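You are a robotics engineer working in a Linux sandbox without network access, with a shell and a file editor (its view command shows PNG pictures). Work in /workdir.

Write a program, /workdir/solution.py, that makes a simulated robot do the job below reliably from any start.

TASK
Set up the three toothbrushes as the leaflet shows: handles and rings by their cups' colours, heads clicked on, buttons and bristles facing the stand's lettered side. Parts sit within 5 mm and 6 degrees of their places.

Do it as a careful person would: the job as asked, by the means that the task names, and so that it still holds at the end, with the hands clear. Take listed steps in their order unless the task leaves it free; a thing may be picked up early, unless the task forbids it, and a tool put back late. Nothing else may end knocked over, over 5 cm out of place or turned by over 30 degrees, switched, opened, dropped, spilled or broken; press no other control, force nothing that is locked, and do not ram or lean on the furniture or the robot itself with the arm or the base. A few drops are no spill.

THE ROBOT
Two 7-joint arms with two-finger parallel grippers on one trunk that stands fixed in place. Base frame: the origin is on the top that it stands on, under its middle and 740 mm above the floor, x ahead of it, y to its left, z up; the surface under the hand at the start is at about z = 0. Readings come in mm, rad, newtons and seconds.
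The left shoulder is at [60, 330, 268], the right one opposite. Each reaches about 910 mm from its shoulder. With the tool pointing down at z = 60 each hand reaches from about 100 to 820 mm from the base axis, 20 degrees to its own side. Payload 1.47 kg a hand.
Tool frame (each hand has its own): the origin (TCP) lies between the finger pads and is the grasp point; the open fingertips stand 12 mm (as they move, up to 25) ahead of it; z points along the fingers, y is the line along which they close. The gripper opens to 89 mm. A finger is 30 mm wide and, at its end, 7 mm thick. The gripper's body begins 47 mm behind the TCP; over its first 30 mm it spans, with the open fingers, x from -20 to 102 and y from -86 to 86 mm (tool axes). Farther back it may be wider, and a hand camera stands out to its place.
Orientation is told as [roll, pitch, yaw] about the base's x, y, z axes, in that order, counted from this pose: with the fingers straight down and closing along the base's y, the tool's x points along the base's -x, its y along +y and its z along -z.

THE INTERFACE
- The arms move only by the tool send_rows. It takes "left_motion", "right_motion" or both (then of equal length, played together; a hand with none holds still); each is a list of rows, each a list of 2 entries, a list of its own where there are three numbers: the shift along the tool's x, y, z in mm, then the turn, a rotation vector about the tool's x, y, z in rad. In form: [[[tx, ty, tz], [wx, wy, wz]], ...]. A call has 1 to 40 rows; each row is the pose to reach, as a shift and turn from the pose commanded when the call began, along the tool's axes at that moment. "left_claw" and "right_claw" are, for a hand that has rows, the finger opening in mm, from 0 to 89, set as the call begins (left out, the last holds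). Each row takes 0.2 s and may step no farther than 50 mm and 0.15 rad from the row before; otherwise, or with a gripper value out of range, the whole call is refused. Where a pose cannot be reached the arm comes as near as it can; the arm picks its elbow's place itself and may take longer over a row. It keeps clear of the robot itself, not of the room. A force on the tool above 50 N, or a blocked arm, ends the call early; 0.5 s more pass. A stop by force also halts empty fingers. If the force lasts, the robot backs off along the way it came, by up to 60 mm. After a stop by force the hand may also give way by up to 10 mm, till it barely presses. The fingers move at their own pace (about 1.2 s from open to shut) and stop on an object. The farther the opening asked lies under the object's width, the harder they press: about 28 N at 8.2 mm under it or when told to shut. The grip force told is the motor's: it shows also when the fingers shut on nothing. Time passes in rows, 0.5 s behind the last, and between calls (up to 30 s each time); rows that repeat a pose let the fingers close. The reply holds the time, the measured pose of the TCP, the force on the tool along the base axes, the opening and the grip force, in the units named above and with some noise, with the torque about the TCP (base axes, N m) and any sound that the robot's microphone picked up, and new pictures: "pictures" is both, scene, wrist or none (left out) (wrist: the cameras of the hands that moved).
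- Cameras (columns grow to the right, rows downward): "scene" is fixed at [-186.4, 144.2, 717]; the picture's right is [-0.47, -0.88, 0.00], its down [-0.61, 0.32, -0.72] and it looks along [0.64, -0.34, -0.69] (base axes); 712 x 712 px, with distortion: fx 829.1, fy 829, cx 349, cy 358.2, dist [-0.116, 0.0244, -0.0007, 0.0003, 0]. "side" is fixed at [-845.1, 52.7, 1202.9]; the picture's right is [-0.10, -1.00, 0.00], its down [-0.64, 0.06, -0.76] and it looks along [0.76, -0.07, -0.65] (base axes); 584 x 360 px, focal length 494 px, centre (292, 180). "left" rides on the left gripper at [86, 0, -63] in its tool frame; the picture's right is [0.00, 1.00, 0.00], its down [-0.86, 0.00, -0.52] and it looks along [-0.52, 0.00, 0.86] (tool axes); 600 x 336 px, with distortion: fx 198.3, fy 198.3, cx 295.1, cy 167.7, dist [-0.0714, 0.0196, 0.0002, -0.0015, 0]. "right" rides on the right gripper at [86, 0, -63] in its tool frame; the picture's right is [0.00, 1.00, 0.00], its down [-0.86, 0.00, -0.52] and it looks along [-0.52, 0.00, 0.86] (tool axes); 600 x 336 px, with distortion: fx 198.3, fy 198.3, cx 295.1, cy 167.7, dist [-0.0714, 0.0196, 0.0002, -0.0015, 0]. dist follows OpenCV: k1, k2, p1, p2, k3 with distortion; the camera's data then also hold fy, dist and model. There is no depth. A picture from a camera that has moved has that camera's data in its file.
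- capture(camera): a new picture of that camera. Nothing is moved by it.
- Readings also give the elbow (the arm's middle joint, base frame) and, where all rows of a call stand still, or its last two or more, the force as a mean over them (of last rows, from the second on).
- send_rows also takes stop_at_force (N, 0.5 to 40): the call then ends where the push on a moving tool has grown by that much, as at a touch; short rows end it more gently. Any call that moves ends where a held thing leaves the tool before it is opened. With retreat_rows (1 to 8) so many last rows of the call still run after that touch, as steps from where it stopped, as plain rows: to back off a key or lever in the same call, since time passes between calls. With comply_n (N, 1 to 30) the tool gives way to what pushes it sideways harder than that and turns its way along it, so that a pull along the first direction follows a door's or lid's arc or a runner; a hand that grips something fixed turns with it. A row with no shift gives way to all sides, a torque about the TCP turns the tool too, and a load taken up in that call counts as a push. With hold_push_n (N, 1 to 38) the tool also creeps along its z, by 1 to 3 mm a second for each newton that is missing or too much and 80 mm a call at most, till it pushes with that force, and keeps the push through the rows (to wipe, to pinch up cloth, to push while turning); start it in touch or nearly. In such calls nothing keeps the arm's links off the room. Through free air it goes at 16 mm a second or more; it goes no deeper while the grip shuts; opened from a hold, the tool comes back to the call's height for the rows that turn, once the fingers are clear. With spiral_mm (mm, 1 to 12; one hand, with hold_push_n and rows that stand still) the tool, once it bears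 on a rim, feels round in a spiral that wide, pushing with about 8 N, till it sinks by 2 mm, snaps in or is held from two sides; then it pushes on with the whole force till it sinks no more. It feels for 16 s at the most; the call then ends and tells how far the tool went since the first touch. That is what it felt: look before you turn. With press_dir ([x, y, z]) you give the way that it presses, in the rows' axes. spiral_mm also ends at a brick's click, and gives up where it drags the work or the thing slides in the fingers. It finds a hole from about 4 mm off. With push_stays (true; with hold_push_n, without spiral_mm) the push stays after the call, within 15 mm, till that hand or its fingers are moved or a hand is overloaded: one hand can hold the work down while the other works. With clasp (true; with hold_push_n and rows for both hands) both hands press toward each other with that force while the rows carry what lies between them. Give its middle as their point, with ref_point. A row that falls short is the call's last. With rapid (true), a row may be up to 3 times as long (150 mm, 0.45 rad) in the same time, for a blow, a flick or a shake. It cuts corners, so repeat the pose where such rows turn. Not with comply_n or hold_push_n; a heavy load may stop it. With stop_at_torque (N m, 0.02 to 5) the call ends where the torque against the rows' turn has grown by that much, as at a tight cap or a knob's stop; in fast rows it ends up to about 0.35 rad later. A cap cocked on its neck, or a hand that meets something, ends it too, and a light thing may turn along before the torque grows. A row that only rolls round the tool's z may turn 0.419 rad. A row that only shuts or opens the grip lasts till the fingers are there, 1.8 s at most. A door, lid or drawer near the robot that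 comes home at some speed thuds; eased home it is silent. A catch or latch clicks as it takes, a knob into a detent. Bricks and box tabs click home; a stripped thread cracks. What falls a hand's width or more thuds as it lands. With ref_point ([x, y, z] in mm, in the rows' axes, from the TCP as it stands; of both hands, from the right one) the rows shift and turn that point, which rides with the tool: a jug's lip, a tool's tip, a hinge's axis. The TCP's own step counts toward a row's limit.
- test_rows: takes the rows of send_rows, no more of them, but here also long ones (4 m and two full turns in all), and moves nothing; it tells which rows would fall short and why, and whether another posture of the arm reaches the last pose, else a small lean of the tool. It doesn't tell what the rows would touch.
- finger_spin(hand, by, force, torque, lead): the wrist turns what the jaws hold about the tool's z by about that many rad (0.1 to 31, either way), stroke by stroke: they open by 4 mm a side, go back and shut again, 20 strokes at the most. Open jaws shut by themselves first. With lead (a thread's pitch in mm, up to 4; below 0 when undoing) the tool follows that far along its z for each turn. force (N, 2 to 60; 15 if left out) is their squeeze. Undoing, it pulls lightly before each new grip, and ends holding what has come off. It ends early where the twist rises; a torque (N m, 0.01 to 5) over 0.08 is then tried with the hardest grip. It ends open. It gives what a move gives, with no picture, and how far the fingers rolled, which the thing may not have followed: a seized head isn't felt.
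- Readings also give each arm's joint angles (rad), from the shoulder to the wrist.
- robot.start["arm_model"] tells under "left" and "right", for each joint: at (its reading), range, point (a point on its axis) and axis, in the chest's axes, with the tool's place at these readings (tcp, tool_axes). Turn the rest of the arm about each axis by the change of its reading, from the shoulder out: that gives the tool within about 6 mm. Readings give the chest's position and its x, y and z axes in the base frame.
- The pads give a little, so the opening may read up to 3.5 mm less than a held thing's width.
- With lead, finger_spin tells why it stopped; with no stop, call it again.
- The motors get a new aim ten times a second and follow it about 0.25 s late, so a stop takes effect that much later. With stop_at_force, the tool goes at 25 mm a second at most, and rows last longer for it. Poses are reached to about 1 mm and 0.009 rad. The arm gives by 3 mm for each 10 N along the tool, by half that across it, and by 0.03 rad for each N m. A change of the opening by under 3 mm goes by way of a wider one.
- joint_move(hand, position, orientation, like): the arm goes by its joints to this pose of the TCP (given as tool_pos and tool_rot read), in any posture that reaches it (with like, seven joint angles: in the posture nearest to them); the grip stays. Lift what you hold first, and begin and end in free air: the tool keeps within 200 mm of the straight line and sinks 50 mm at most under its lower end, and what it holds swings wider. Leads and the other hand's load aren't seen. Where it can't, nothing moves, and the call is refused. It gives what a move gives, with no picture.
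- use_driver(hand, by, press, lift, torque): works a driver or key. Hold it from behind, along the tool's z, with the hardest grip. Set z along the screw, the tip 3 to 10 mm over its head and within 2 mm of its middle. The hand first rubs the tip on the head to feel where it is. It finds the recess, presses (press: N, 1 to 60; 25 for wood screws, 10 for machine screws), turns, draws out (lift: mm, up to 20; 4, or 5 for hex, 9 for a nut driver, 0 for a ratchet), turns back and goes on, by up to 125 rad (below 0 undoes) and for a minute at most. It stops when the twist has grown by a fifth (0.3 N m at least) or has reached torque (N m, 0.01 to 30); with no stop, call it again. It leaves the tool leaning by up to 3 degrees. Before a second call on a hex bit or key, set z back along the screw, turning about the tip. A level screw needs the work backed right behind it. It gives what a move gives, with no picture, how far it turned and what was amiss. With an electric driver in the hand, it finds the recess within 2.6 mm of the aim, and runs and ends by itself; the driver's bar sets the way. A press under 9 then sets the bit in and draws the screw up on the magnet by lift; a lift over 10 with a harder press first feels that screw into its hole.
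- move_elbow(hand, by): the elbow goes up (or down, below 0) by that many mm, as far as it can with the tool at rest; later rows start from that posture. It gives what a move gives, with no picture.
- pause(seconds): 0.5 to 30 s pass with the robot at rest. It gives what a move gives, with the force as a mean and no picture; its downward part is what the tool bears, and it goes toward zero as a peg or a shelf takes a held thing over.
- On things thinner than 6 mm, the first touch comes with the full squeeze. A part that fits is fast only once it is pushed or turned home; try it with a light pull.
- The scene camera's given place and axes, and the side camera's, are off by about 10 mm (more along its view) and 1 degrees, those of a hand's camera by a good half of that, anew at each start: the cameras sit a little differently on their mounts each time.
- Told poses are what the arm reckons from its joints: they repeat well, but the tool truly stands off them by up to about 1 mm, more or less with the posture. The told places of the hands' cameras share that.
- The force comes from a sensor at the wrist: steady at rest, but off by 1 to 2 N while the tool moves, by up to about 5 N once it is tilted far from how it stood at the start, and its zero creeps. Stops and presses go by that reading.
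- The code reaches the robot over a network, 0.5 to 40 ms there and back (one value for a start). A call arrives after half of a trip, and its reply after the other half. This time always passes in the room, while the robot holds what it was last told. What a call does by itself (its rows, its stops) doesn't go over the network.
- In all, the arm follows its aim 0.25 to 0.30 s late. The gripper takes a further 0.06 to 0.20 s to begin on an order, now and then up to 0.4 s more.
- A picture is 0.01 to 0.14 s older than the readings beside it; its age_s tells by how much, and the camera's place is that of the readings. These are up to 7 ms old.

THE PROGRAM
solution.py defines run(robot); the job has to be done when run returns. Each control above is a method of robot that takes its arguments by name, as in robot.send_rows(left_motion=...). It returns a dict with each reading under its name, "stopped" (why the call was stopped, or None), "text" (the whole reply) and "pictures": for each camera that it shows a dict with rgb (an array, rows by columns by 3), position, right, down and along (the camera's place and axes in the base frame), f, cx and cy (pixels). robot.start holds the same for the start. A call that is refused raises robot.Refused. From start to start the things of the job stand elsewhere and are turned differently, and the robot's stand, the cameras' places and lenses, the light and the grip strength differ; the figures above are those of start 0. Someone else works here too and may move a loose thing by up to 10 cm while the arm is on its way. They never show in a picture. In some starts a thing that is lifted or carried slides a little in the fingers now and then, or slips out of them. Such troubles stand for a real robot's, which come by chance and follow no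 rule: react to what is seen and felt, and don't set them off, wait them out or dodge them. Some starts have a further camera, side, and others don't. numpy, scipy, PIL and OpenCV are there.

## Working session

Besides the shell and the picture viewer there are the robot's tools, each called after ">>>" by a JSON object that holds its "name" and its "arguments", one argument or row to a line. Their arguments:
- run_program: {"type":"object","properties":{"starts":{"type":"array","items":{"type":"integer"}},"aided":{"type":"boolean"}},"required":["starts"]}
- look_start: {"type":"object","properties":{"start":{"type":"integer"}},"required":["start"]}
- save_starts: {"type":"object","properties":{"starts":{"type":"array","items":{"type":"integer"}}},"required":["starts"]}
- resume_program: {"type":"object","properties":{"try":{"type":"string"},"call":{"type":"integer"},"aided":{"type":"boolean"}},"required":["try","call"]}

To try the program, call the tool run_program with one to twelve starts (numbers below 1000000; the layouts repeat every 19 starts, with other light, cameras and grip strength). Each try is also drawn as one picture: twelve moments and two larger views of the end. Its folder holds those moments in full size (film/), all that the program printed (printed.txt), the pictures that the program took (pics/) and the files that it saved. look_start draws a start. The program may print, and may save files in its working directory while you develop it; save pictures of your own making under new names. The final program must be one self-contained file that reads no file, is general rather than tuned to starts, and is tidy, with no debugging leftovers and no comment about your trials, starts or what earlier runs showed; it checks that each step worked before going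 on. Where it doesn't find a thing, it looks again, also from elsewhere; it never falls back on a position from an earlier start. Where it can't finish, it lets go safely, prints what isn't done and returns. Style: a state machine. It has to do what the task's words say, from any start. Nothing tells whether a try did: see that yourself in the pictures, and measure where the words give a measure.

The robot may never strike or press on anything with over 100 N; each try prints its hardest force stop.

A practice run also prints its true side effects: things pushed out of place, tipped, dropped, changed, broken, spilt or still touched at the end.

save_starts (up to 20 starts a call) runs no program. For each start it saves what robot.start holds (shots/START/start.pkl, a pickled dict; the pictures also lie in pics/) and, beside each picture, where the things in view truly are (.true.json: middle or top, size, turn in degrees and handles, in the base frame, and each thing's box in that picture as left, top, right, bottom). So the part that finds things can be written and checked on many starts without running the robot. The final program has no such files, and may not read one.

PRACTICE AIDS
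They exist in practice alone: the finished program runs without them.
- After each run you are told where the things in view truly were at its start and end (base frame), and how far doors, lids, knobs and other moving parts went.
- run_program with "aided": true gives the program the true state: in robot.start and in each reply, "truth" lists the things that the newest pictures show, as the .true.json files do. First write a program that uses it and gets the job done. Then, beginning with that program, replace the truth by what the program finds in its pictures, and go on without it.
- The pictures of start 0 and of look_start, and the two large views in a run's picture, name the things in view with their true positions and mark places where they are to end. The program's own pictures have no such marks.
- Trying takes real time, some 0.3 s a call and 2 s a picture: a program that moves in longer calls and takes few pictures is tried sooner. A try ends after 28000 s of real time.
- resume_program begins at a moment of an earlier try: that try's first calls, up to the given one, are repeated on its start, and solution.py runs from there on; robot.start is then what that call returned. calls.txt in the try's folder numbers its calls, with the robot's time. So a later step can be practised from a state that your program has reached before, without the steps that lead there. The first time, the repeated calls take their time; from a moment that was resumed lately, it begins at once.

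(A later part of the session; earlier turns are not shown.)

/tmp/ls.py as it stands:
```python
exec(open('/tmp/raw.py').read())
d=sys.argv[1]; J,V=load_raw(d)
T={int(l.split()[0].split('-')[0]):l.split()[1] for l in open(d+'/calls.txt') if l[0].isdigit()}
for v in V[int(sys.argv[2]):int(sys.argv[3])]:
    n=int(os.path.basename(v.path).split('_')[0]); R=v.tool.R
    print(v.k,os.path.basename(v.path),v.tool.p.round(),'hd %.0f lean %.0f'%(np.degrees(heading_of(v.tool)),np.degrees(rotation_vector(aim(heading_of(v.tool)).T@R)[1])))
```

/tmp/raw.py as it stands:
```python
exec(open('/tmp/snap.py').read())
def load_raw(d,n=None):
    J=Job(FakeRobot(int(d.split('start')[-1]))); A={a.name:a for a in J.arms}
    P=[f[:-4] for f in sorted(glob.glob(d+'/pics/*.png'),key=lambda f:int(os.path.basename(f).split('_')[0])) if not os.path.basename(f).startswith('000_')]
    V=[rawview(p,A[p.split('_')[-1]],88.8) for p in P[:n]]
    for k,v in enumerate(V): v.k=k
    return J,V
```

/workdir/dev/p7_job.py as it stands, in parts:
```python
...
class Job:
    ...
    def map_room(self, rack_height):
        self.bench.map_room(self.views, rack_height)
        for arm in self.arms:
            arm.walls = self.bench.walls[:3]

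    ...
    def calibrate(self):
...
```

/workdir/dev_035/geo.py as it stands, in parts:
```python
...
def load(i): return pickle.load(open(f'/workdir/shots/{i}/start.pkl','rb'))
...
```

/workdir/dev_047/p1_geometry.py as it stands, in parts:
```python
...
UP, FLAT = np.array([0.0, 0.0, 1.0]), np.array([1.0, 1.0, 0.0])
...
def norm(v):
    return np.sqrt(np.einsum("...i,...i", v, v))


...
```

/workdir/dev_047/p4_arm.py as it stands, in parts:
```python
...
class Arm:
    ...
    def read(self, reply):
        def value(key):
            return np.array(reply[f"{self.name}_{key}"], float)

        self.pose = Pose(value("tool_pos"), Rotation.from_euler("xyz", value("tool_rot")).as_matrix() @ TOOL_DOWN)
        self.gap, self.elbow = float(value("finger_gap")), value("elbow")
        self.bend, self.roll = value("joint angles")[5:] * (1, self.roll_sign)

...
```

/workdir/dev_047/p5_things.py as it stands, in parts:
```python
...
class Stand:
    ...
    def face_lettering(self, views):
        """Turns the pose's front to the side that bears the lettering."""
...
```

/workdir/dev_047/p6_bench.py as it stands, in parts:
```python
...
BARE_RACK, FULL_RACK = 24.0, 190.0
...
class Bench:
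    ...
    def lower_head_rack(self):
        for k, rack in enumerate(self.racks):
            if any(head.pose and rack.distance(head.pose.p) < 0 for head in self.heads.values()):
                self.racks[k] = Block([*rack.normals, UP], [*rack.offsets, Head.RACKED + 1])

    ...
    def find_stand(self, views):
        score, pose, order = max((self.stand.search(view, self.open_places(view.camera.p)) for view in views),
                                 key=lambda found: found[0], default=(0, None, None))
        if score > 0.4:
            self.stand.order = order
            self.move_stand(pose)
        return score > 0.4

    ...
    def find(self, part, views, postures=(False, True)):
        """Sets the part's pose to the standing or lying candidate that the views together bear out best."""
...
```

View /tmp/a.png

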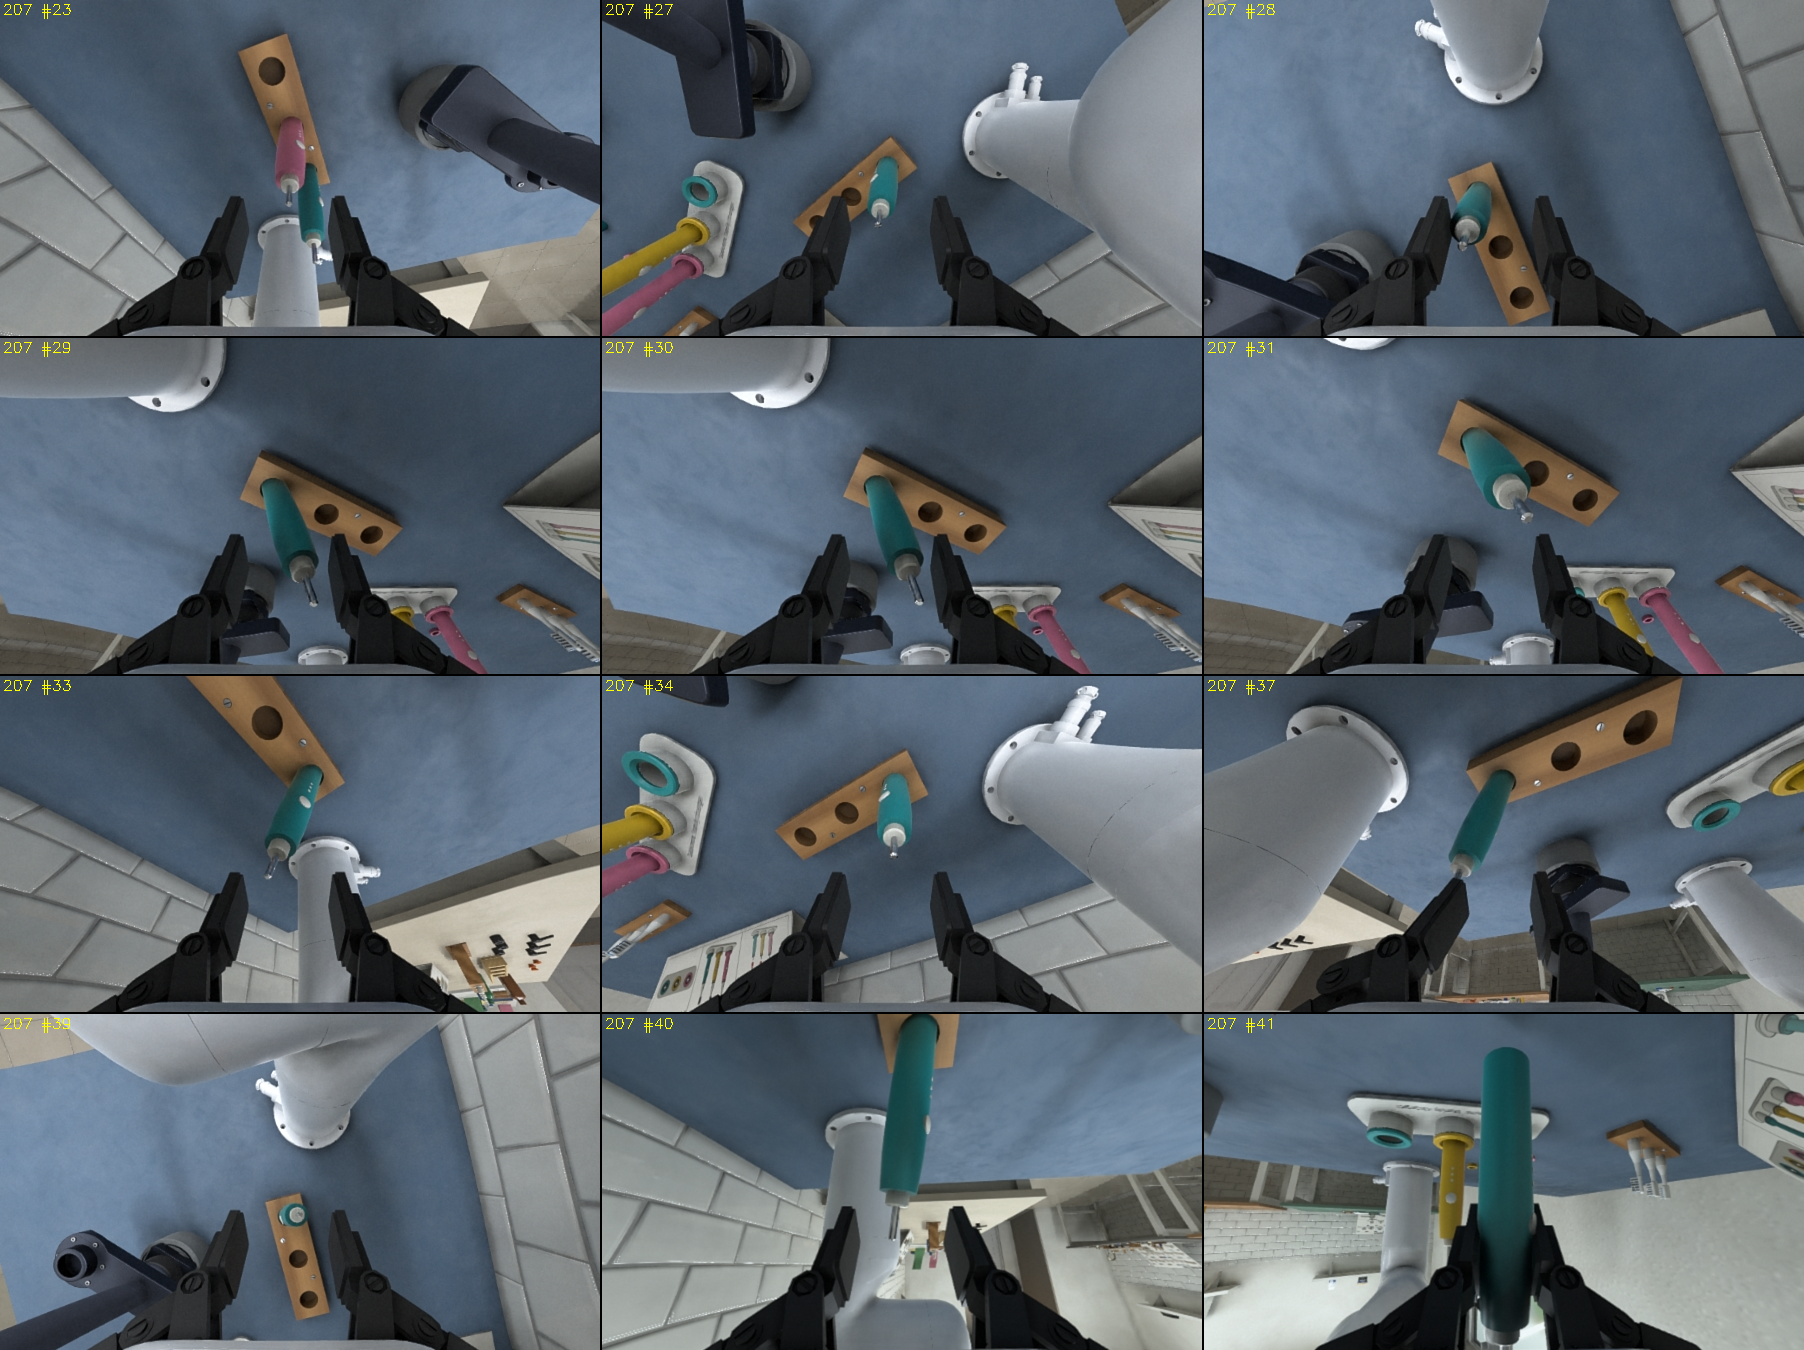

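```bash
cd /workdir && cat /tmp/snap.py; cat /tmp/h.py; python3 /tmp/ls.py runs/047_start207 0 15; cat dev/p5_things.py
```

```text
exec(open('/workdir/dev/t15.py').read())
import time
def unplain(o,seen):
    if isinstance(o,dict) and '__c' in o:
        if id(o) not in seen:
            c=globals()[o['__c']]; x=seen[id(o)]=c.__new__(c)
            if issubclass(c,Part): x.__init__(o['colour'])
            vars(x).update({a:unplain(b,seen) for a,b in o.items() if a!='__c'})
        return seen[id(o)]
    if isinstance(o,(list,tuple)): return type(o)(unplain(x,seen) for x in o)
    if isinstance(o,dict): return {a:unplain(b,seen) for a,b in o.items()}
    return o
def snap(d,t):
    J,V=load_run(d); E=pickle.load(open(d+'/elb.pkl','rb'))
    ts,S=[s for s in pickle.load(open(d+'/snaps.pkl','rb')) if s[0]<=t][-1]; S=unplain(S,{})
    fx=J.bench.fixtures; J.bench=S['bench']; J.bench.fixtures=fx; J.part=S['part']
    for a,dd in zip(J.arms,S['arms']):
        vars(a).update(dd)
        if a.name==S['arm']: J.arm=a
        e=[e for e in E if e[0]==a.name and e[5]<=t][-1]
        a.pose=a.command=Pose(e[1],Rotation.from_euler('xyz',e[2]).as_matrix()@TOOL_DOWN); a.roll=e[4][6]*a.roll_sign; a.gap=52; a.elbow=np.array(e[3])
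    return J,V
exec(open('/tmp/raw.py').read())
def setup(d,groups):
    J,V=load_raw(d); b=J.bench
    J.views=V[:6]; J.map_room(FULL_RACK); b.find_stand(J.views)
    for n,g in enumerate(groups):
        vs=V[g:g+4]; print(b.calibrate(vs[0].arm,vs,n>0),vs[0].arm.mount.p)
    b.stand.face_lettering([v for v in V[:14]])
    return J,V
ims=[]
for d,kp,ks in (('runs/047_start202',32,(33,34,35,36)),('runs/047_start207',48,(49,50))):
    J,V=setup(d,(6,10)); b=J.bench; ring=b.rings['yellow']; h=b.handles['yellow']
    for x in b.handles.values(): x.pose=b.seat(x); x.at_seat=True
    v=V[kp]; v.gap=42; b.find(ring,[v],[False]); b.confirm(ring,v); print('ring',ring.pose.p)
    off=heading_of(v.tool)-ring.pose.yaw-np.pi/2
    grip=ring.settled(ring.grasp(off,rad(-36),1.0).inverse()@ring.pose); ring.held=True
    for k in ks:
        v=V[k]; v.gap=22.4; held=v.tool@grip
        fits=[measure(ring,held,[v],(*GRIPPED,.05),0,1)]+[measure(ring,held,[v],(*SLID,.05),0,1)]
        print(k,[(round(float(a),2),(p.p-held.p).round(1)) for p,a in fits])
        v.load=grip(ring.hull(0)); s0=b.stand.pose.p; print('  stand',b.track_stand(v),b.stand.pose.p-s0)
        p,a=measure(h,h.pose,[v],IN_CUP,True); print('  handle',round(a,2),p((0,0,146))-b.seat(h)((0,0,146)),'ring over seat',held.p-b.seat(h).p); h.pose=p
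        ims.append(draw(v,ring.outline(held,v.camera.p,False),scale=4,box=(265,170,335,250)));ims.append(draw(v,h.outline(p,v.camera.p,True),scale=4,box=(265,170,335,250)))
sheet(ims,W=1720)
0 003_left [384. -74. 336.] hd 14 lean -0
1 009_left [385. -74. 335.] hd -231 lean -0
2 015_left [385. -73. 336.] hd -117 lean 0
3 018_right [ 270. -414.  335.] hd 43 lean -0
4 024_right [ 271. -414.  334.] hd -202 lean 0
5 034_right [ 271. -414.  334.] hd -88 lean 0
6 041_left [ 245. -153.  141.] hd -135 lean 0
7 047_left [ 245. -153.  141.] hd -249 lean 0
8 053_left [ 245. -153.  141.] hd -4 lean -0
9 057_left [ 245. -153.  281.] hd -4 lean -0
10 077_right [ 262. -122.  140.] hd -20 lean -0
11 086_right [ 263. -121.  140.] hd -134 lean 0
12 094_right [ 263. -122.  140.] hd -249 lean -0
13 098_right [ 263. -121.  279.] hd -249 lean -0
14 116_right [212.  65. 200.] hd 25 lean -0


# ----------------------------------------------------------------------------
# The things of the job. Each has its front (button, bristles, lettering) toward its own -y.
# ----------------------------------------------------------------------------

FRONT = np.array([0.0, -1.0, 0.0])


def circle(radius, z, count):
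    """Points round the z axis, beginning at the front."""
    return around(Pose(), radius, z, np.linspace(-np.pi / 2, 1.5 * np.pi, count, endpoint=False))


def facing(pose, eye):
    """The cosine of the angle about the pose's z between its front and the eye."""
    return unit(pose.local(eye)[:2]) @ FRONT[:2]


def likeness(view, paint, p, R, inside, outside):
    """For each frame: how well the paint fills the inside points and spares the outside ones."""
    inside, outside = (points @ R.transpose(0, 2, 1) + p[:, None] for points in (inside, outside))
    return view.share(paint, inside) - view.share(paint, outside)


def tips_at(point, heading, lean, gap):
    """The tool's pose with the fingertips' lowest edge at the point, or just above the bench there."""
    R = aim(heading, lean)
    return Pose((*point[:2], max(point[2], 1.5)) - R @ (15 * np.sign(lean), 0, fingertip(gap)), R)


def axes_toward(eye, p, axis):
    """Axes with this z whose front is turned to the eye."""
    x = unit(np.cross(p - eye, axis))
    return np.stack(np.broadcast_arrays(x, np.cross(axis, x), axis), -1)


class Part:
    """A turned part; its pose lies at the middle of its foot, with z along it.

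    PROFILE lists (z, radius). INSIDE and OUTSIDE are points in and beside its outline as seen from
    the front. MARK shows MARK_PAINT where the front is. RACKED is its foot's height in its rack,
    SEAT that in the finished toothbrush, and ENTRY how far it slides to get there. It is lowered to
    SINK under its seat or till it bears with the force FEEL, and is in if it gets within HOME of the seat.
    In the fingers its turn about its axis is known to TWIST, and it can slide down by SLIDE without
    falling. LET_GO is how far over the bench it may be when the fingertips get there.
    """

    MARK, TWIST, SLIDE, LET_GO = None, 0.05, 45, 0.0

    def __init__(self, name, colour, paint):
        self.name, self.colour, self.paint = name, colour, paint
        self.height, self.girth = self.PROFILE[-1][0], self.PROFILE[0][1]
        self.pose, self.views, self.decoys = None, [], []
        self.faced = 0.0      # how clearly its front has been seen
        self.held = self.at_seat = self.clicked = self.done = False
        self.tries = self.misses = self.corrections = self.presses = 0

    @property
    def lying(self):
        return bool(self.pose.tilt > rad(40))

    @property
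    def measured(self):
        """Whether its pose is known well enough to choose a grasp."""
        return len(self.views) > self.lying and (self.lying or self.faced > 0 or self.MARK is None)

    def forget(self):
        """It isn't where it seemed to be; if no near view ever showed it there, that was something else."""
        if not self.views:
            self.decoys.append(self.middle(self.pose))
        self.pose, self.misses = None, 0

    def lose_sight(self):
        """A hand is about to move it."""
        self.pose, self.views, self.decoys, self.misses = None, [], [], 0

    def middle(self, pose):
        return pose((0, 0, self.height / 2))

    def reversed(self, pose):
        """The pose in which its painted body lies in the same place the other way round."""
        return pose @ Pose((0, 0, self.BODY), turn(0, np.pi, 0))

    def resting(self, pose):
        """The nearest pose in which it lies level on the bench, with its y upright."""
        axis = unit(pose.axis * FLAT)
        foot = (self.middle(pose) - axis * self.height / 2) * FLAT + self.girth * UP
        return Pose(foot, np.column_stack([np.cross(UP, axis), UP, axis]))

    def radius(self, z):
        return np.interp(z, *np.transpose(self.PROFILE))

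    def hull(self, below):
        """Points round the part, and on to so far below its foot."""
        heights = np.linspace(-below, self.height, self.height // 14 + 3)
        return np.concatenate([circle(self.radius(z), z, 8) for z in heights])

    def distance(self, points):
        q = self.pose.local(points)
        z = q[..., 2]
        return np.maximum(norm(q[..., :2]) - np.clip(self.radius(z), 7, self.girth), np.maximum(-z, z - self.height))

    def likeness(self, view, p, axis):
        return likeness(view, self.paint, p, axes_toward(view.camera.p, p, axis), self.INSIDE, self.OUTSIDE)

    def alike(self, pose, views):
        """The mean likeness of one pose in the views that show it."""
        scores = np.array([self.likeness(view, pose.p[None], pose.axis[None]) for view in views])
        return np.nansum(scores) / max(np.isfinite(scores).sum(), 1)

    def top_seen(self, pose, views):
        """How clearly the views show its top end where this pose has it, beyond what its outline tells."""
        return 0.0

    def guesses(self, view, allowed, foot):
        """The poses that best explain the picture: upright with the foot at this height, or lying (None)."""
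        if foot is None:
            spots = view.painted(self.paint, self.girth, 500, allowed)
            axis = np.tile(level(rad(np.arange(0, 360, 7.5))), (len(spots), 1))
            spots = np.repeat(spots, 48, 0)
        else:
            spots = view.painted(self.paint, foot + self.INSIDE[0, 2], 4000, allowed)
            axis = np.tile(UP, (len(spots), 1))
        R = axes_toward(view.camera.p, spots, axis)
        p = spots - R @ self.INSIDE[0]
        poses = [Pose(p[k], R[k]) for k in best_apart(self.likeness(view, p, axis), spots, 0.4, 25, 5)]
        return [self.resting(pose) for pose in poses] if foot is None else poses

    def turned_to_mark(self, pose, view):
        """The pose spun so that its front lies on the mark in the picture; None if none shows."""
        angles = rad(np.arange(0, 360, 4))
        poses = [pose.spun(angle) for angle in angles]
        shares = np.nan_to_num(view.share(self.MARK_PAINT, np.array([spun(self.MARK) for spun in poses])))
        shares *= [facing(spun, view.camera.p) > self.MARK_SEEN for spun in poses]
        if shares.max() < 0.5:
            return None
        near = np.abs(wrap(angles - angles[np.argmax(shares)])) < rad(40)
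        return pose.spun(bearing((shares ** 4 * near) @ level(angles)))

    def clarity(self, pose, eye):
        """How well its front can be measured from there."""
        return 1.0

    def nip(self, lean):
        """The point in the tool frame that is to lie on the upright part's axis, at the grasp's height."""
        return np.zeros(3)

    def grasp(self, offset, lean, height):
        """The tool's pose on the part, turned by offset from facing its front (lying: from facing its top)."""
        point = self.pose((0, 0, height))
        if self.lying:
            return tips_at(point - 12 * UP, bearing(self.pose.axis) + offset, lean, self.WIDTH)
        R = aim(self.pose.yaw + np.pi / 2 + offset, lean)
        return Pose(point - R @ self.nip(lean), R)

    def contacts(self, direction):
        """The places behind it from where fingertips can push it this way, with their costs:
        low down, or else just under its top, over something low that it lies against."""
        for z in self.LYING_HOLDS if self.lying else (4,):
            behind = self.pose((0, 0, z)) - np.arange(0, 200, 2)[:, None] * direction
            rises = (-5, self.girth - 2) if self.lying and self.radius(z) == self.girth else (-5,)
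            for room, rise in itertools.product((12, 20), rises):
                yield behind[np.argmax(self.distance(behind) > room)] + rise * UP, 2.5 * (rise > 0)

    def settled(self, grip):
        """Its pose in the tool frame once the fingers have centred it and laid it along their faces."""
        height, between = grip.local((0, 0, 15))[2], np.array([1.0, 0.0, 1.0])
        R = turn(*np.cross(grip.axis, unit(grip.axis * between))) @ grip.R
        return Pose(grip((0, 0, height)) * between - height * R[:, 2], R)

    def grasps(self):
        """Offset, lean and height of each way to hold the part, with its cost."""
        if self.lying:      # fingers that lean toward its foot still point down when it has been stood up
            ways = itertools.product((0, 180), (0, -20, 20), (55, 42, 30, 15, 0, -15, -30, -50), self.LYING_HOLDS)
            return [((rad(side + skew), rad(lean if side else -lean), height),
                     abs(lean - 42) / 60 + abs(skew) / 25 + 0.3 * self.LYING_HOLDS.index(height))
                    for side, skew, lean, height in ways]
        return [((rad(offset), rad(lean), self.HOLD), cost + abs(lean) / 60 + max(lean, 0) / 90)
                for offset, cost in self.OFFSETS for lean in (0, -12, 12, -24, 24, -36, 36)]


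class Handle(Part):
    PROFILE = ((0, 13.7), (80, 13.7), (95, 13.5), (110, 13.0), (125, 11.9), (138, 11.0), (138.1, 7.3),
               (146, 7.3), (146.1, 2.2), (166, 2.2))
    INSIDE = lattice((0, -7, 7), (0,), (105, 35, 50, 65, 80, 118, 130))
    OUTSIDE = np.concatenate([lattice((-21, 21), (0,), (70, 90, 110, 130)), lattice((-6, 6), (12,), (160, 170))])
    NECK = lattice((-3, 3), (0,), (141, 144))
    MARK, MARK_PAINT, MARK_SEEN = lattice((-3.5, 0, 3.5), (-14,), (91.5, 94, 96.5)), "grey", 0.35
    RACKED, SEAT, ENTRY = 5.0, 8.0, 26.0
    SINK, FEEL, HOME = 8.0, 4.0, 12.0
    BODY, HOLD, LYING_HOLDS, OPENING, WIDTH = 138.0, 130.0, (62.0, 124.0, 35.0, 12.0), 52.0, 25.0
    OFFSETS = [(offset, (offset / 70) ** 2) for offset in (0, -20, 20, -40, 40)] + [(-90, 1.2), (90, 1.2), (180, 1.2)]

    def __init__(self, colour):
        super().__init__(f"{colour} handle", colour, colour)
        self.ringed = False

    def likeness(self, view, p, axis):
        """The pale neck tells its ends apart."""
        R = axes_toward(view.camera.p, p, axis)
        neck = view.share("grey", self.NECK @ R.transpose(0, 2, 1) + p[:, None])
        return super().likeness(view, p, axis) * (0.8 + 0.2 * np.nan_to_num(neck))

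    def top_seen(self, pose, views):
        """The neck is white, and the shaft hides the bench."""
        neck, shaft = pose(lattice((-4, 0, 4), (0,), (141, 143, 145))), pose(lattice((0,), (0,), range(146, 163, 4)))
        shares = np.array([view.share("white", neck) - view.share("bench", shaft) for view in views])
        return np.nansum(shares) / max(np.isfinite(shares).sum(), 1)

    def clarity(self, pose, eye):
        return facing(pose, eye) ** 2 * norm(unit(eye - pose(self.MARK[0])) * FLAT)

    def crown(self, pose, eye):
        """The edges of the shoulder round the neck, or of the ring that sits there."""
        if self.ringed:
            return Ring.top(self.paint, pose.shifted(138 * pose.axis), eye)
        far = end_arc(self.paint, pose, 11.0, 138, 1, eye, 10, 1.5)
        far.valid = np.abs(np.linspace(-1.5, 1.5, 10)) > 0.9
        return [far, arc(self.paint, pose, 7.3, 138, bearing(pose.local(eye)), 1.2, 8, hole=True)]

    def front(self, pose, eye):
        """The rim of the button."""
        round_x = circle(1.0, 0, 16)[:, [0, 2, 1]]
        rim, beside = (pose(round_x * radius + (0, -13.7, 94)) for radius in (6.1, 5.6))
        return [Edge("white", rim, beside, facing(pose, eye) > 0.45)]

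    def outline(self, pose, eye, faced):
        heights = np.arange(6, 136, 4.0)
        sunk = not self.held and pose.p[2] > 2.5 and pose.tilt < rad(40)
        edges = flanks(self.paint, pose, self.PROFILE, heights, eye)
        edges.append(end_arc(self.paint, pose, 13.4, 0, -1, eye, 8))
        for edge, hidden in zip(edges, (heights < 55, heights < 55, True)):
            edge.valid = edge.valid & ~np.logical_and(sunk, hidden)
        return edges + self.crown(pose, eye) + (self.front(pose, eye) if faced else [])


class Ring(Part):
    PROFILE = ((0, 11.5), (8, 11.5))
    INSIDE, OUTSIDE = circle(9.5, 6.5, 10), circle(18, 0, 14)
    RACKED, SEAT, ENTRY = 16.0, 146.0, 28.0
    SINK, FEEL, HOME, SLIDE, LET_GO = 4.0, 3.0, 4.0, 0, 22.0
    BODY, HOLD, LYING_HOLDS, OPENING, WIDTH = 8.0, 1.0, (4.0,), 42.0, 22.5
    OFFSETS = [(offset, 0.0) for offset in range(0, 360, 20)]

    def __init__(self, colour):
        super().__init__(f"{colour} ring", colour, colour)

    def likeness(self, view, p, axis):
        """From any side it is a small patch with other paint all round."""
        eye, middle = view.camera.p, (p + 4 * axis)[:, None]
        body = self.INSIDE @ axes_toward(eye, p, axis).transpose(0, 2, 1) + p[:, None]
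        halo = self.OUTSIDE @ axes_toward(view.camera((100, 0, 0)), p, unit(p - eye)).transpose(0, 2, 1) + middle
        return view.share(self.paint, body) - 1.6 * view.share(self.paint, halo)

    @staticmethod
    def top(paint, pose, eye):
        near = bearing(pose.local(eye))
        return [end_arc(paint, pose, 11.2, 8, 1, eye, 12, 1.5), arc(paint, pose, 7.5, 8, near, 1.0, 6, hole=True)]

    def outline(self, pose, eye, faced):
        return self.top(self.paint, pose, eye) + [end_arc(self.paint, pose, 11.2, 0, -1, eye, 12, 1.5)]

    def contacts(self, direction):
        """The fingertips' edge also catches in its hole."""
        yield from super().contacts(direction)
        if not self.lying:
            yield self.pose((0, 0, self.height - 2)), 1.0

    def nip(self, lean):
        """Only the fingertips' lower corners reach down beside it: it goes in the middle of what does."""
        inset = 5 / max(np.tan(2 * abs(lean)), 1 / 3)
        edge = np.array([(15 - inset) * np.sign(lean), 0, fingertip(self.WIDTH)])
        return edge - inset * abs(np.sin(lean)) * aim(0, lean)[2]


class Head(Part):
    PROFILE = ((0, 8.1), (19, 8.1), (36, 4.0), (52, 3.4), (54, 11.5), (79, 11.5))
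    INSIDE = np.concatenate([lattice((0,), (0,), (14, 4, 24, 34, 44, 54)), lattice((-3.5, 3.5), (0,), (8, 18, 62, 72))])
    OUTSIDE = np.concatenate([lattice((-14, 14), (0,), (8, 24, 38)), lattice((-4, 4), (-12,), (-10,)),
                              lattice((-4, 4), (12,), (92,))])
    MARK, MARK_PAINT, MARK_SEEN = lattice((0,), (-5, -6.5, -8, -9.5), (76.5,)), "blue", -2.0
    RACKED, SEAT, ENTRY = 12.0, 154.0, 20.0
    SINK, FEEL, HOME, TWIST = -6.0, 7.0, 12.0, 0.002
    BODY, HOLD, LYING_HOLDS, OPENING, WIDTH = 79.0, 57.0, (50.0, 66.0, 12.0), 29.0, 11.0
    OFFSETS = [(0, 0.0), (180, 1.2)]

    def __init__(self, colour):
        super().__init__(f"head for the {colour} handle", colour, "white")

    def settled(self, grip):
        """The fingers also turn its flat sides square to them."""
        across = bearing(grip.R[1])
        return super().settled(grip if self.lying else grip.spun(wrap(2 * across) / 2))

    def front(self, pose, eye):
        """The sides of the blue middle row of tufts."""
        ahead = facing(pose, eye) > 0.9
        return [edge for side in (-1, 1) for edge in (
            line("blue", pose, (1.4 * side, -10.8, 57), (1.4 * side, -10.8, 76), (-side, 0, 0), 10, ahead),
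            line("blue", pose, (1.4 * side, -9, 76), (1.4 * side, -4, 76), (-side, 0, 0), 4))]

    def outline(self, pose, eye, faced):
        edges = flanks("white", pose, self.PROFILE, np.arange(2, 42, 3.0), eye)
        edges.append(end_arc("white", pose, 8.1, 0, -1, eye, 8, 1.1))
        if not faced:
            return edges
        ahead = facing(pose, eye) > 0.9
        plate = [line("white", pose, (5.8 * side, -1, 68), (5.8 * side, -1, 77), (-side, 0, 0), 5, ahead)
                 for side in (-1, 1)]
        ends = [line("blue", pose, (-0.4, -10.8, 56.1), (0.4, -10.8, 56.1), UP, 3, ahead)]
        return edges + plate + ends + self.front(pose, eye)


class Stand:
    """The charging stand; its pose lies on the bench under the middle cup."""

    SPACING = 76.0
    RIM, BESIDE = circle(20, 33, 12), circle(32, 32, 12)

    def __init__(self):
        self.pose = self.order = None

    def cup(self, colour, pose=None):
        return (pose or self.pose) @ Pose((self.SPACING * (self.order.index(colour) - 1), 0, 0))

    def solids(self):
        """The plate and the three cups."""
        return ([block(self.pose, (-115, -46, 0), (115, 34, 9))]
                + [drum(self.cup(colour), 24.5, 34) for colour in self.order])

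    def outline(self, pose, eye, filled=()):
        edges = []
        for colour in self.order:
            cup = self.cup(colour, pose)
            seen = cup.local(eye)
            edges.append(end_arc(colour, cup, 24.7, 30.1, -1, eye, 14, 1.5))
            if colour not in filled:
                near, far = (arc(colour, cup, 14.7, 29.8, bearing(seen) + side, 1.25, 10, hole=True)
                             for side in (0, np.pi))
                near.valid = near.valid & (norm(seen[:2]) < 0.8 * (seen[2] - 34))
                edges += [near, far, end_arc(colour, cup, 24.4, 33, 1, eye)]
        return edges

    def search(self, view, allowed):
        """Score, pose and order of colours of the best row of three rims in the picture."""
        def rims(colour, p):
            return likeness(view, colour, p, np.tile(np.eye(3), (len(p), 1, 1)), self.RIM, self.BESIDE)

        best, yaws = (0.0, None, None), rad(np.arange(0, 360, 2))
        for order in [self.order] if self.order else [COLOURS[k:] + COLOURS[:k] for k in range(3)]:
            spots = view.painted(order[1], 33, 2000, allowed) - self.RIM[0]
            middle = rims(order[1], spots)
            for k in best_apart(middle, spots, 0.2, 12, 4):
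                reach = self.SPACING * level(yaws)
                scores = np.nan_to_num([rims(order[0], spots[k] - reach), rims(order[2], spots[k] + reach)])
                scores = cv2.blur((middle[k] + scores.sum(0))[:, None] / 3, (1, 3))[:, 0]
                if scores.max() > best[0]:
                    best = scores.max(), upright(spots[k], yaws[np.argmax(scores)]), order
        return best

    def face_lettering(self, views):
        """Turns the pose's front to the side that bears the lettering."""
        ink = np.zeros(2)
        for view, (k, side) in itertools.product(views, enumerate((-1, 1))):
            band = self.pose(lattice(np.arange(-70, 70), side * np.arange(22, 45), (8,))).reshape(140, -1, 3)
            shade = sample(view.rgb.min(2), view.project(band))
            print_on_white = cv2.morphologyEx(shade, cv2.MORPH_BLACKHAT, np.ones((1, 11)))
            ink[k] += np.mean(print_on_white * (shade + print_on_white > 130))
        if ink[1] > ink[0]:
            self.pose, self.order = self.pose.spun(np.pi), self.order[::-1]


class Leaflet:
    """The leaning leaflet; its pose lies at the middle of its lower edge."""

    HALF, DEPTH, TOP = 210.0, 193.0, np.array([0.0, 153.0, 265.0])

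    def __init__(self, pose):
        self.pose = pose

    def solid(self):
        box = block(self.pose, (-self.HALF, -2, 0), (self.HALF, self.DEPTH, self.TOP[2]))
        face = self.pose.R @ unit(np.cross((1, 0, 0), self.TOP))
        return Block([*box.normals, face], [*box.offsets, face @ self.pose.p + 3])

    def outline(self, pose):
        ends = [np.array([side * self.HALF, 0, 0]) for side in (-1, 1)]
        return ([line("white", pose, *ends, self.TOP / 265, 40)]
                + [line("white", pose, end, end + 0.5 * self.TOP, -end / self.HALF, 12) for end in ends])
```

```bash
cd /workdir && cat dev/p2_view.py; ls shots | tr '\n' ' '
```

```text
# ----------------------------------------------------------------------------
# Pictures and model fitting
# ----------------------------------------------------------------------------

NEAR_EDGES = (6, 4, 2.5, 2)     # how far (pixels) an edge is sought in each round of a fit
BENCH_RGB = np.array([84.0, 100.0, 118.0])
# Mixes of red, green and blue in which each paint stands out from its surroundings.
CHANNELS = {"pink": (1, -2, 1), "yellow": (0, 1, -1), "teal": (-1, 1, 0), "blue": (-1, 0, 1)}
# Ranges of hue (degrees), saturation and value of each paint.
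PAINTS = {"pink": ((305, 0.19, 45), (360, 1, 999)), "yellow": ((39, 0.36, 45), (75, 1, 999)),
          "teal": ((160, 0.25, 28), (195, 1, 999)), "blue": ((196, 0.47, 45), (235, 1, 999)),
          "wood": ((12, 0.38, 45), (38, 1, 999)), "bench": ((192, 0.17, 45), (235, 0.5, 190)),
          "white": ((0, 0, 105), (360, 0.17, 999)), "grey": ((0, 0, 60), (360, 0.24, 999))}


class View:
    """A picture of a hand camera, with the tool's pose and opening at that moment."""

    def __init__(self, picture, arm):
        self.arm, self.tool, self.gap = arm, arm.pose, arm.gap
        axes = np.column_stack([picture[k] for k in ("right", "down", "along")])
        self.told = Pose(picture["position"], Rotation.from_matrix(axes).as_matrix())
        self.focal = np.array([picture["f"], picture.get("fy", picture["f"])], float)
        self.centre = np.array([picture["cx"], picture["cy"]], float)
        self.dist = np.array(picture.get("dist", np.zeros(5)), float)
        rgb = cv2.GaussianBlur(picture["rgb"].astype(np.float32), (0, 0), 0.6)
        # Colours are balanced on the bench's top, which is what looks blue beside the palest things.
        pale = rgb.min(2) * (rgb.max(2) < 250)
        red, green, blue = (rgb / np.median(rgb[pale >= np.percentile(pale, 97)], axis=0)).transpose(2, 0, 1)
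        bench = (blue > 1.2 * red) & (blue > 1.03 * green) & (green > red) & (rgb[..., 1] > 45)
        if bench.mean() > 0.05:
            arm.balance = BENCH_RGB / np.median(rgb[bench], axis=0)
        self.rgb = rgb * arm.balance.astype(np.float32)
        self.hsv = cv2.cvtColor(self.rgb, cv2.COLOR_RGB2HSV)

    @property
    def camera(self):
        return self.told @ self.arm.mount

    def project(self, points):
        """Pixels of the points; those behind or far beside the camera fall outside the picture."""
        q = self.camera.local(points)
        x, y = np.moveaxis(np.clip(q[..., :2] / np.maximum(q[..., 2:], 1e-3), -3, 3), -1, 0)
        k1, k2, p1, p2, k3 = self.dist
        r2 = x * x + y * y
        gain = 1 + r2 * (k1 + r2 * (k2 + r2 * k3))
        uv = np.stack([x * gain + 2 * p1 * x * y + p2 * (r2 + 2 * x * x),
                       y * gain + 2 * p2 * x * y + p1 * (r2 + 2 * y * y)], -1)
        return np.where(q[..., 2:] > 1, uv * self.focal + self.centre, -1e3)

    def rays(self, pixels):
        matrix = np.array([[self.focal[0], 0, self.centre[0]], [0, self.focal[1], self.centre[1]], [0, 0, 1]])
        xy = cv2.undistortPoints(pixels[:, None].astype(float), matrix, self.dist)[:, 0] if len(pixels) else pixels
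        return unit(np.column_stack([xy, np.ones(len(xy))]) @ self.camera.R.T)

    def channel(self, name):
        if name == "white":
            return 2 * self.rgb.min(2) - self.rgb.max(2)
        return 400 * (self.rgb @ np.array(CHANNELS[name], np.float32)) / (self.rgb.sum(2) + 60)

    def paint(self, name):
        """1 where the picture has this paint, else 0."""
        return cv2.inRange(self.hsv, *PAINTS[name]).astype(np.float32) / 255

    def open_area(self):
        """1 where the hand's own fingers don't hide the scene."""
        area = np.ones(self.rgb.shape[:2], np.float32)
        for low, high in finger_boxes(self.gap):
            corners = self.project(self.tool(lattice(*zip(low, high))))
            cv2.fillConvexPoly(area, cv2.convexHull(np.round(corners).astype(np.int32)), 0)
        return area if self.arm.calibrated else cv2.erode(area, np.ones((31, 31)))

    def share(self, paint, points):
        """The share of each row of points that shows this paint; nan where many are hidden."""
        pixels = self.project(points)
        shown = sample(self.open_area(), pixels)
        share = np.sum(sample(self.paint(paint), pixels) * shown, -1) / np.maximum(shown.sum(-1), 1e-3)
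        return np.where(shown.mean(-1) > 0.7, share, np.nan)

    def painted(self, paint, z, most, allowed):
        """Up to so many allowed places on the level z that show this paint."""
        rays, eye = self.rays(np.argwhere(self.paint(paint) * self.open_area())[:, ::-1]), self.camera.p
        rays = rays[rays[:, 2] < -0.3]
        places = eye + rays * (z - eye[2]) / rays[:, 2:]
        places = places[::len(places) // 20000 + 1]
        places = places[allowed(places)]
        return places[::len(places) // most + 1]


def sample(image, pixels):
    """The image's values at the pixels; 0 outside."""
    flat = pixels.reshape(-1, 2).astype(np.float32)
    rows = np.pad(flat, ((0, 256 - len(flat) % 256), (0, 0))).reshape(-1, 256, 2)
    return cv2.remap(image, rows, None, cv2.INTER_LINEAR).ravel()[:len(flat)].reshape(pixels.shape[:-1])


class Edge:
    """A model's edge: points along it, and beside each a point on the side where the channel is high."""

    def __init__(self, channel, points, beside, valid=True):
        self.channel, self.points, self.beside = channel, points, beside
        self.valid = np.broadcast_to(valid, len(points))


def around(pose, radius, z, angles):
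    return pose(level(angles) * np.asarray(radius, float)[..., None] + np.asarray(z, float)[..., None] * UP)


def arc(channel, pose, radius, z, middle, half, count, hole=False, rise=0.0):
    """Part of a circle about the pose's z, painted inside (outside for a hole) and toward rise."""
    angles = middle + np.linspace(-half, half, count)
    return Edge(channel, around(pose, radius, z, angles),
                around(pose, radius + (0.5 if hole else -0.5), z + rise, angles))


def line(channel, pose, a, b, toward, count, valid=True):
    """A straight edge from a to b in the pose's frame, painted toward that side."""
    points = np.linspace(a, b, count)
    return Edge(channel, pose(points), pose(points + 0.5 * np.array(toward)), valid)


def flanks(channel, pose, profile, heights, eye):
    """The two sides of a turned body's outline; profile lists (z, radius)."""
    z, r = np.transpose(profile)
    radius = np.interp(heights, z, r)
    slope = np.interp(heights + 0.5, z, r) - np.interp(heights - 0.5, z, r)
    eye = pose.local(eye)
    cosine = (radius + slope * (eye[2] - heights)) / max(norm(eye[:2]), 1.0)
    offset = np.arccos(np.clip(cosine, -0.99, 0.99))
    return [Edge(channel, around(pose, radius, heights, a), around(pose, radius - 0.5, heights, a),
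                 np.abs(cosine) < 0.8) for a in (bearing(eye) + offset, bearing(eye) - offset)]


def end_arc(channel, pose, radius, z, outward, eye, count=12, half=1.25):
    """The arc that closes a turned body's outline at its upper (outward 1) or lower (-1) end."""
    eye = pose.local(eye)
    face_seen = (eye[2] - z) * outward > 0
    return arc(channel, pose, radius, z, bearing(eye) + np.pi * face_seen, half, count, rise=-0.5 * outward)


def find_edges(view, edges, reach):
    """For each edge point: the picture's edge near it, its normal, and a weight (0 for none, nan if hidden)."""
    steps = np.arange(-reach - 1, reach + 1.01, 0.5)
    middles = steps[2:-2]
    area, channels, found = view.open_area(), {}, []
    for edge in edges:
        if edge.channel not in channels:
            channels[edge.channel] = view.channel(edge.channel)
        pixels = view.project(edge.points)
        normal = unit(np.gradient(pixels, axis=0))[:, ::-1] * (1, -1)
        normal *= np.sign(np.sum(normal * (pixels - view.project(edge.beside)), 1))[:, None]
        values = sample(channels[edge.channel], pixels[:, None] + normal[:, None] * steps[:, None])
        fall = (values[:, :-4] + values[:, 1:-3] - values[:, 3:-1] - values[:, 4:]) / 3
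        best = np.argmax(fall * (1 - 0.4 * (middles / reach) ** 2), 1)
        inner = np.clip(best, 1, len(middles) - 2)
        before, peak, after = (fall[np.arange(len(best)), inner + k] for k in (-1, 0, 1))
        shift = middles[inner] + 0.25 * np.clip((after - before) / np.maximum(2 * peak - before - after, 1e-3), -2, 2)
        weight = np.where((best == inner) & (peak > 4), np.minimum(peak / 15, 1), 0)
        shown = edge.valid & (sample(area, pixels + normal) > 0.9) & (sample(area, pixels) > 0.9)
        found.append((pixels + normal * shift[:, None], normal, np.where(shown, weight, np.nan)))
    return [np.concatenate(column) for column in zip(*found)]


def agreement(view, edges):
    """The share of the unhidden edge points that lie on an edge of the picture."""
    target, _, weight = find_edges(view, edges, 2.5)
    near = norm(target - view.project(np.concatenate([edge.points for edge in edges]))) < 1.6
    shown = np.isfinite(weight)
    return np.sum(near & (np.nan_to_num(weight) > 0)) / max(shown.sum(), 0.25 * len(shown))


def fit(outline, views, spread, reaches=NEAR_EDGES):
    """The parameters x, near 0 within spread, that lay outline(x, view) on the views' edges."""
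    spread = np.array(spread, float)
    x = np.zeros(len(spread))
    for reach in reaches:
        found = [find_edges(view, outline(x, view), reach) for view in views]
        target, normal, weight = (np.concatenate(column) for column in zip(*found))

        def misses(at):
            pixels = [view.project(np.concatenate([e.points for e in outline(at, view)])) for view in views]
            return np.sum((np.concatenate(pixels) - target) * normal, 1)

        miss = misses(x)
        slopes = np.column_stack([(misses(x + step) - miss) * 100 for step in np.diag(spread / 100)])
        for scale in (reach / 2, reach / 4, reach / 5):
            trust = np.nan_to_num(weight) / (1 + (miss / scale) ** 2)
            step = np.linalg.solve(slopes.T * trust @ slopes + np.eye(len(x)), -slopes.T * trust @ miss - x / spread)
            x, miss = x + step * spread, miss + slopes @ step
    return x


def best_apart(scores, places, least, apart, most):
    """Indices of the best scores over least whose places lie apart from each other."""
    scores, chosen = np.nan_to_num(scores, nan=-1.0), []
    while len(chosen) < most and len(scores) and scores.max() > least:
        chosen.append(np.argmax(scores))
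        scores = np.where(norm(places - places[chosen[-1]]) < apart, -1.0, scores)
    return chosen
0 1 10 11 12 13 14 15 16 17 18 2 3 4 5 6 7 8 9 
```

```bash
cd /workdir && cat dev/t15.py | head -40; cat > /tmp/rs.py <<'EOF'
exec(open('/tmp/raw.py').read())
def setup(d,verbose=True):
    J,V=load_raw(d); b=J.bench
    k=0
    # the survey views come before the first low one
    while V[k].tool.p[2]>320: k+=1
    J.views=V[:k]; J.map_room(FULL_RACK); b.find_stand(J.views)
    for n in range(2):
        vs=[V[k]]; k+=1
        while V[k].arm is vs[0].arm and norm((V[k].tool.p-vs[0].tool.p)*FLAT)<5: vs.append(V[k]); k+=1
        ok=b.calibrate(vs[0].arm,vs,n>0)
        if verbose: print('cal',vs[0].arm.name,[v.k for v in vs],ok,vs[0].arm.mount.p.round(1))
        if ok: J.views+=vs; b.stand.face_lettering([v for v in J.views if v.arm.calibrated])
    J.map_room(BARE_RACK)
    for p in b.parts: b.find(p,J.views,[False])
    b.lower_head_rack()
    return J,V,k
def show(p): return None if not p.pose else (p.pose.p.round(1).tolist(),round(float(np.degrees(p.pose.tilt)),1),round(float(np.degrees(p.pose.yaw))),round(float(p.faced),2))
EOF
cat > /tmp/r1.py <<'EOF'
exec(open('/tmp/rs.py').read())
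J,V,k=setup('runs/047_start207'); b=J.bench
for p in b.parts: print(p.name,show(p))
print(json.load(open(glob.glob('shots/17/pics/*scene*.true.json')[0])))
EOF
python3 /tmp/r1.py
```

```text
# replay of the route search:  run time
exec(open('/workdir/dev/off.py').read().replace("os.path.dirname(__file__)","'/workdir/dev'"))
def state_at(d,t):
    J,V=load_run(d); E=pickle.load(open(d+'/elb.pkl','rb'))
    sv=[setview(v) for v in V if v.log['state'] in('survey','calibrate')]
    last=[v for v in V if v.log['time']<=t][-1]
    for v in V:
        if v.log['cal'] and v.log['time']<=t: setview(v)
    for a in J.arms: a.calibrated=True
    restore(J,last); J.bench.map_room(sv,BARE_RACK)
    for a in J.arms:
        e=[e for e in E if e[0]==a.name and e[5]<=t][-1]
        a.pose=a.command=Pose(e[1],Rotation.from_euler('xyz',e[2]).as_matrix()@TOOL_DOWN); a.roll=e[4][6]*a.roll_sign; a.gap=52
        if a.name==last.log['arm']: J.arm=a
    J.part=part_named(J,last.log['part']); return J,V,last
def why(arm,goal,solids,gap):
    start=arm.command; carried=True
    print('ends',arm.clearance([start,goal],solids,gap,carried).min(0),'strain',arm.strain([start,goal]),'spins',np.degrees(arm.spins(goal)),'roll',arm.roll,posture(arm.shoulder,*stacked([start,goal]))[3])
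    for spin in arm.spins(goal):
      for height in (max(start.p[2],goal.p[2]),260,300,345):
        for bulge in (0,70,-70):
            over=[Pose((*p.p[:2],height),p.R) for p in (start,goal)]
            poses=stretch(start,over[0],30)+stretch(*over,30,spin,bulge)+stretch(over[1],goal,30)
            c=arm.clearance(poses,solids,gap,carried)[1:]; i,k=np.unravel_index(c.argmin(),c.shape)
            print(round(height),bulge,'strain',arm.strain(poses).max().round(2),'clear',c.min().round(1),i,type(solids[i]).__name__,getattr(solids[i],'name',''),k,len(poses))
cal left [6, 7, 8, 9] True [-3.1  4.2  0.8]
cal right [10, 11, 12, 13] True [ 3.1  0.4 -7.2]
yellow handle ([212.1, 62.6, 5.2], 0.5, -45, 0.0)
pink handle ([153.8, 117.9, 5.0], 0.1, -45, 0.0)
teal handle ([103.6, 170.2, 5.0], 0.1, -45, 0.0)
yellow ring ([209.0, -328.4, 0.0], 0.2, -45, 0.0)
pink ring ([334.6, -298.2, 0.1], 0.1, -45, 0.0)
teal ring ([267.7, -333.9, 0.0], 0.2, -45, 0.0)
head for the yellow handle ([532.2, -256.0, 12.0], 0.1, -45, 0.0)
head for the pink handle ([488.5, -213.0, 12.0], 0.1, -45, 0.0)
head for the teal handle ([571.4, -293.0, 12.1], 0.2, -45, 0.0)
{'time_s': 0.0, 'things': [{'name': 'charging stand', 'centre': [247.0, -135.0, 17.0], 'size': [230.0, 80.0, 34.0], 'yaw': 160.0, 'tilt': 0, 'foot_top_z': [0.0, 34.0], 'box': [290, 374, 382, 438]}, {'name': 'pink toothbrush handle', 'centre': [163.0, 113.0, 88.0], 'size': [28.0, 28.0, 166.0], 'yaw': -15.0, 'tilt': 0, 'foot_top_z': [5.0, 171.0], 'box': [334, 268, 346, 333]}, {'name': 'pink ring', 'centre': [334.0, -297.0, 4.0], 'size': [23.0, 23.0, 8.0], 'yaw': 153.0, 'tilt': 0, 'foot_top_z': [0.0, 8.0], 'box': [363, 467, 378, 481]}, {'name': 'yellow toothbrush handle', 'centre': [212.0, 64.0, 88.0], 'size': [28.0, 28.0, 166.0], 'yaw': -70.0, 'tilt':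 0, 'foot_top_z': [5.0, 171.0], 'box': [349, 280, 363, 346]}, {'name': 'yellow ring', 'centre': [209.0, -327.0, 4.0], 'size': [23.0, 23.0, 8.0], 'yaw': 34.0, 'tilt': 0, 'foot_top_z': [0.0, 8.0], 'box': [282, 465, 296, 479]}, {'name': 'teal toothbrush handle', 'centre': [113.0, 163.0, 88.0], 'size': [28.0, 28.0, 166.0], 'yaw': -35.0, 'tilt': 0, 'foot_top_z': [5.0, 171.0], 'box': [318, 258, 332, 303]}, {'name': 'teal ring', 'centre': [267.0, -332.0, 4.0], 'size': [23.0, 23.0, 8.0], 'yaw': -46.0, 'tilt': 0, 'foot_top_z': [0.0, 8.0], 'box': [316, 474, 330, 488]}, {'name': 'brush head', 'centre': [486.0, -213.0, 52.0], 'size': [16.0, 19.0, 79.0], 'yaw': -65.0, 'tilt': 0, 'foot_top_z': [12.0, 91.0], 'box': [469, 413, 482, 456]}, {'name': 'brush head', 'centre': [530.0, -256.0, 52.0], 'size': [16.0, 19.0, 79.0], 'yaw': -30.0, 'tilt': 0, 'foot_top_z': [12.0, 91.0], 'box': [493, 433, 509, 478]}, {'name': 'brush head', 'centre': [572.0, -299.0, 52.0], 'size': [16.0, 19.0, 79.0], 'yaw': -10.0, 'tilt': 0, 'foot_top_z': [12.0, 91.0], 'box': [520, 457, 539, 502]}, {'name': 'leaflet', 'centre': [615.0, -56.0, 133.0], 'size': [420.0, 193.0, 265.0], 'yaw': -48.0, 'tilt': 0, 'foot_top_z': [0.0, 265.0], 'box': [442, 237, 716, 509]}]}
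```

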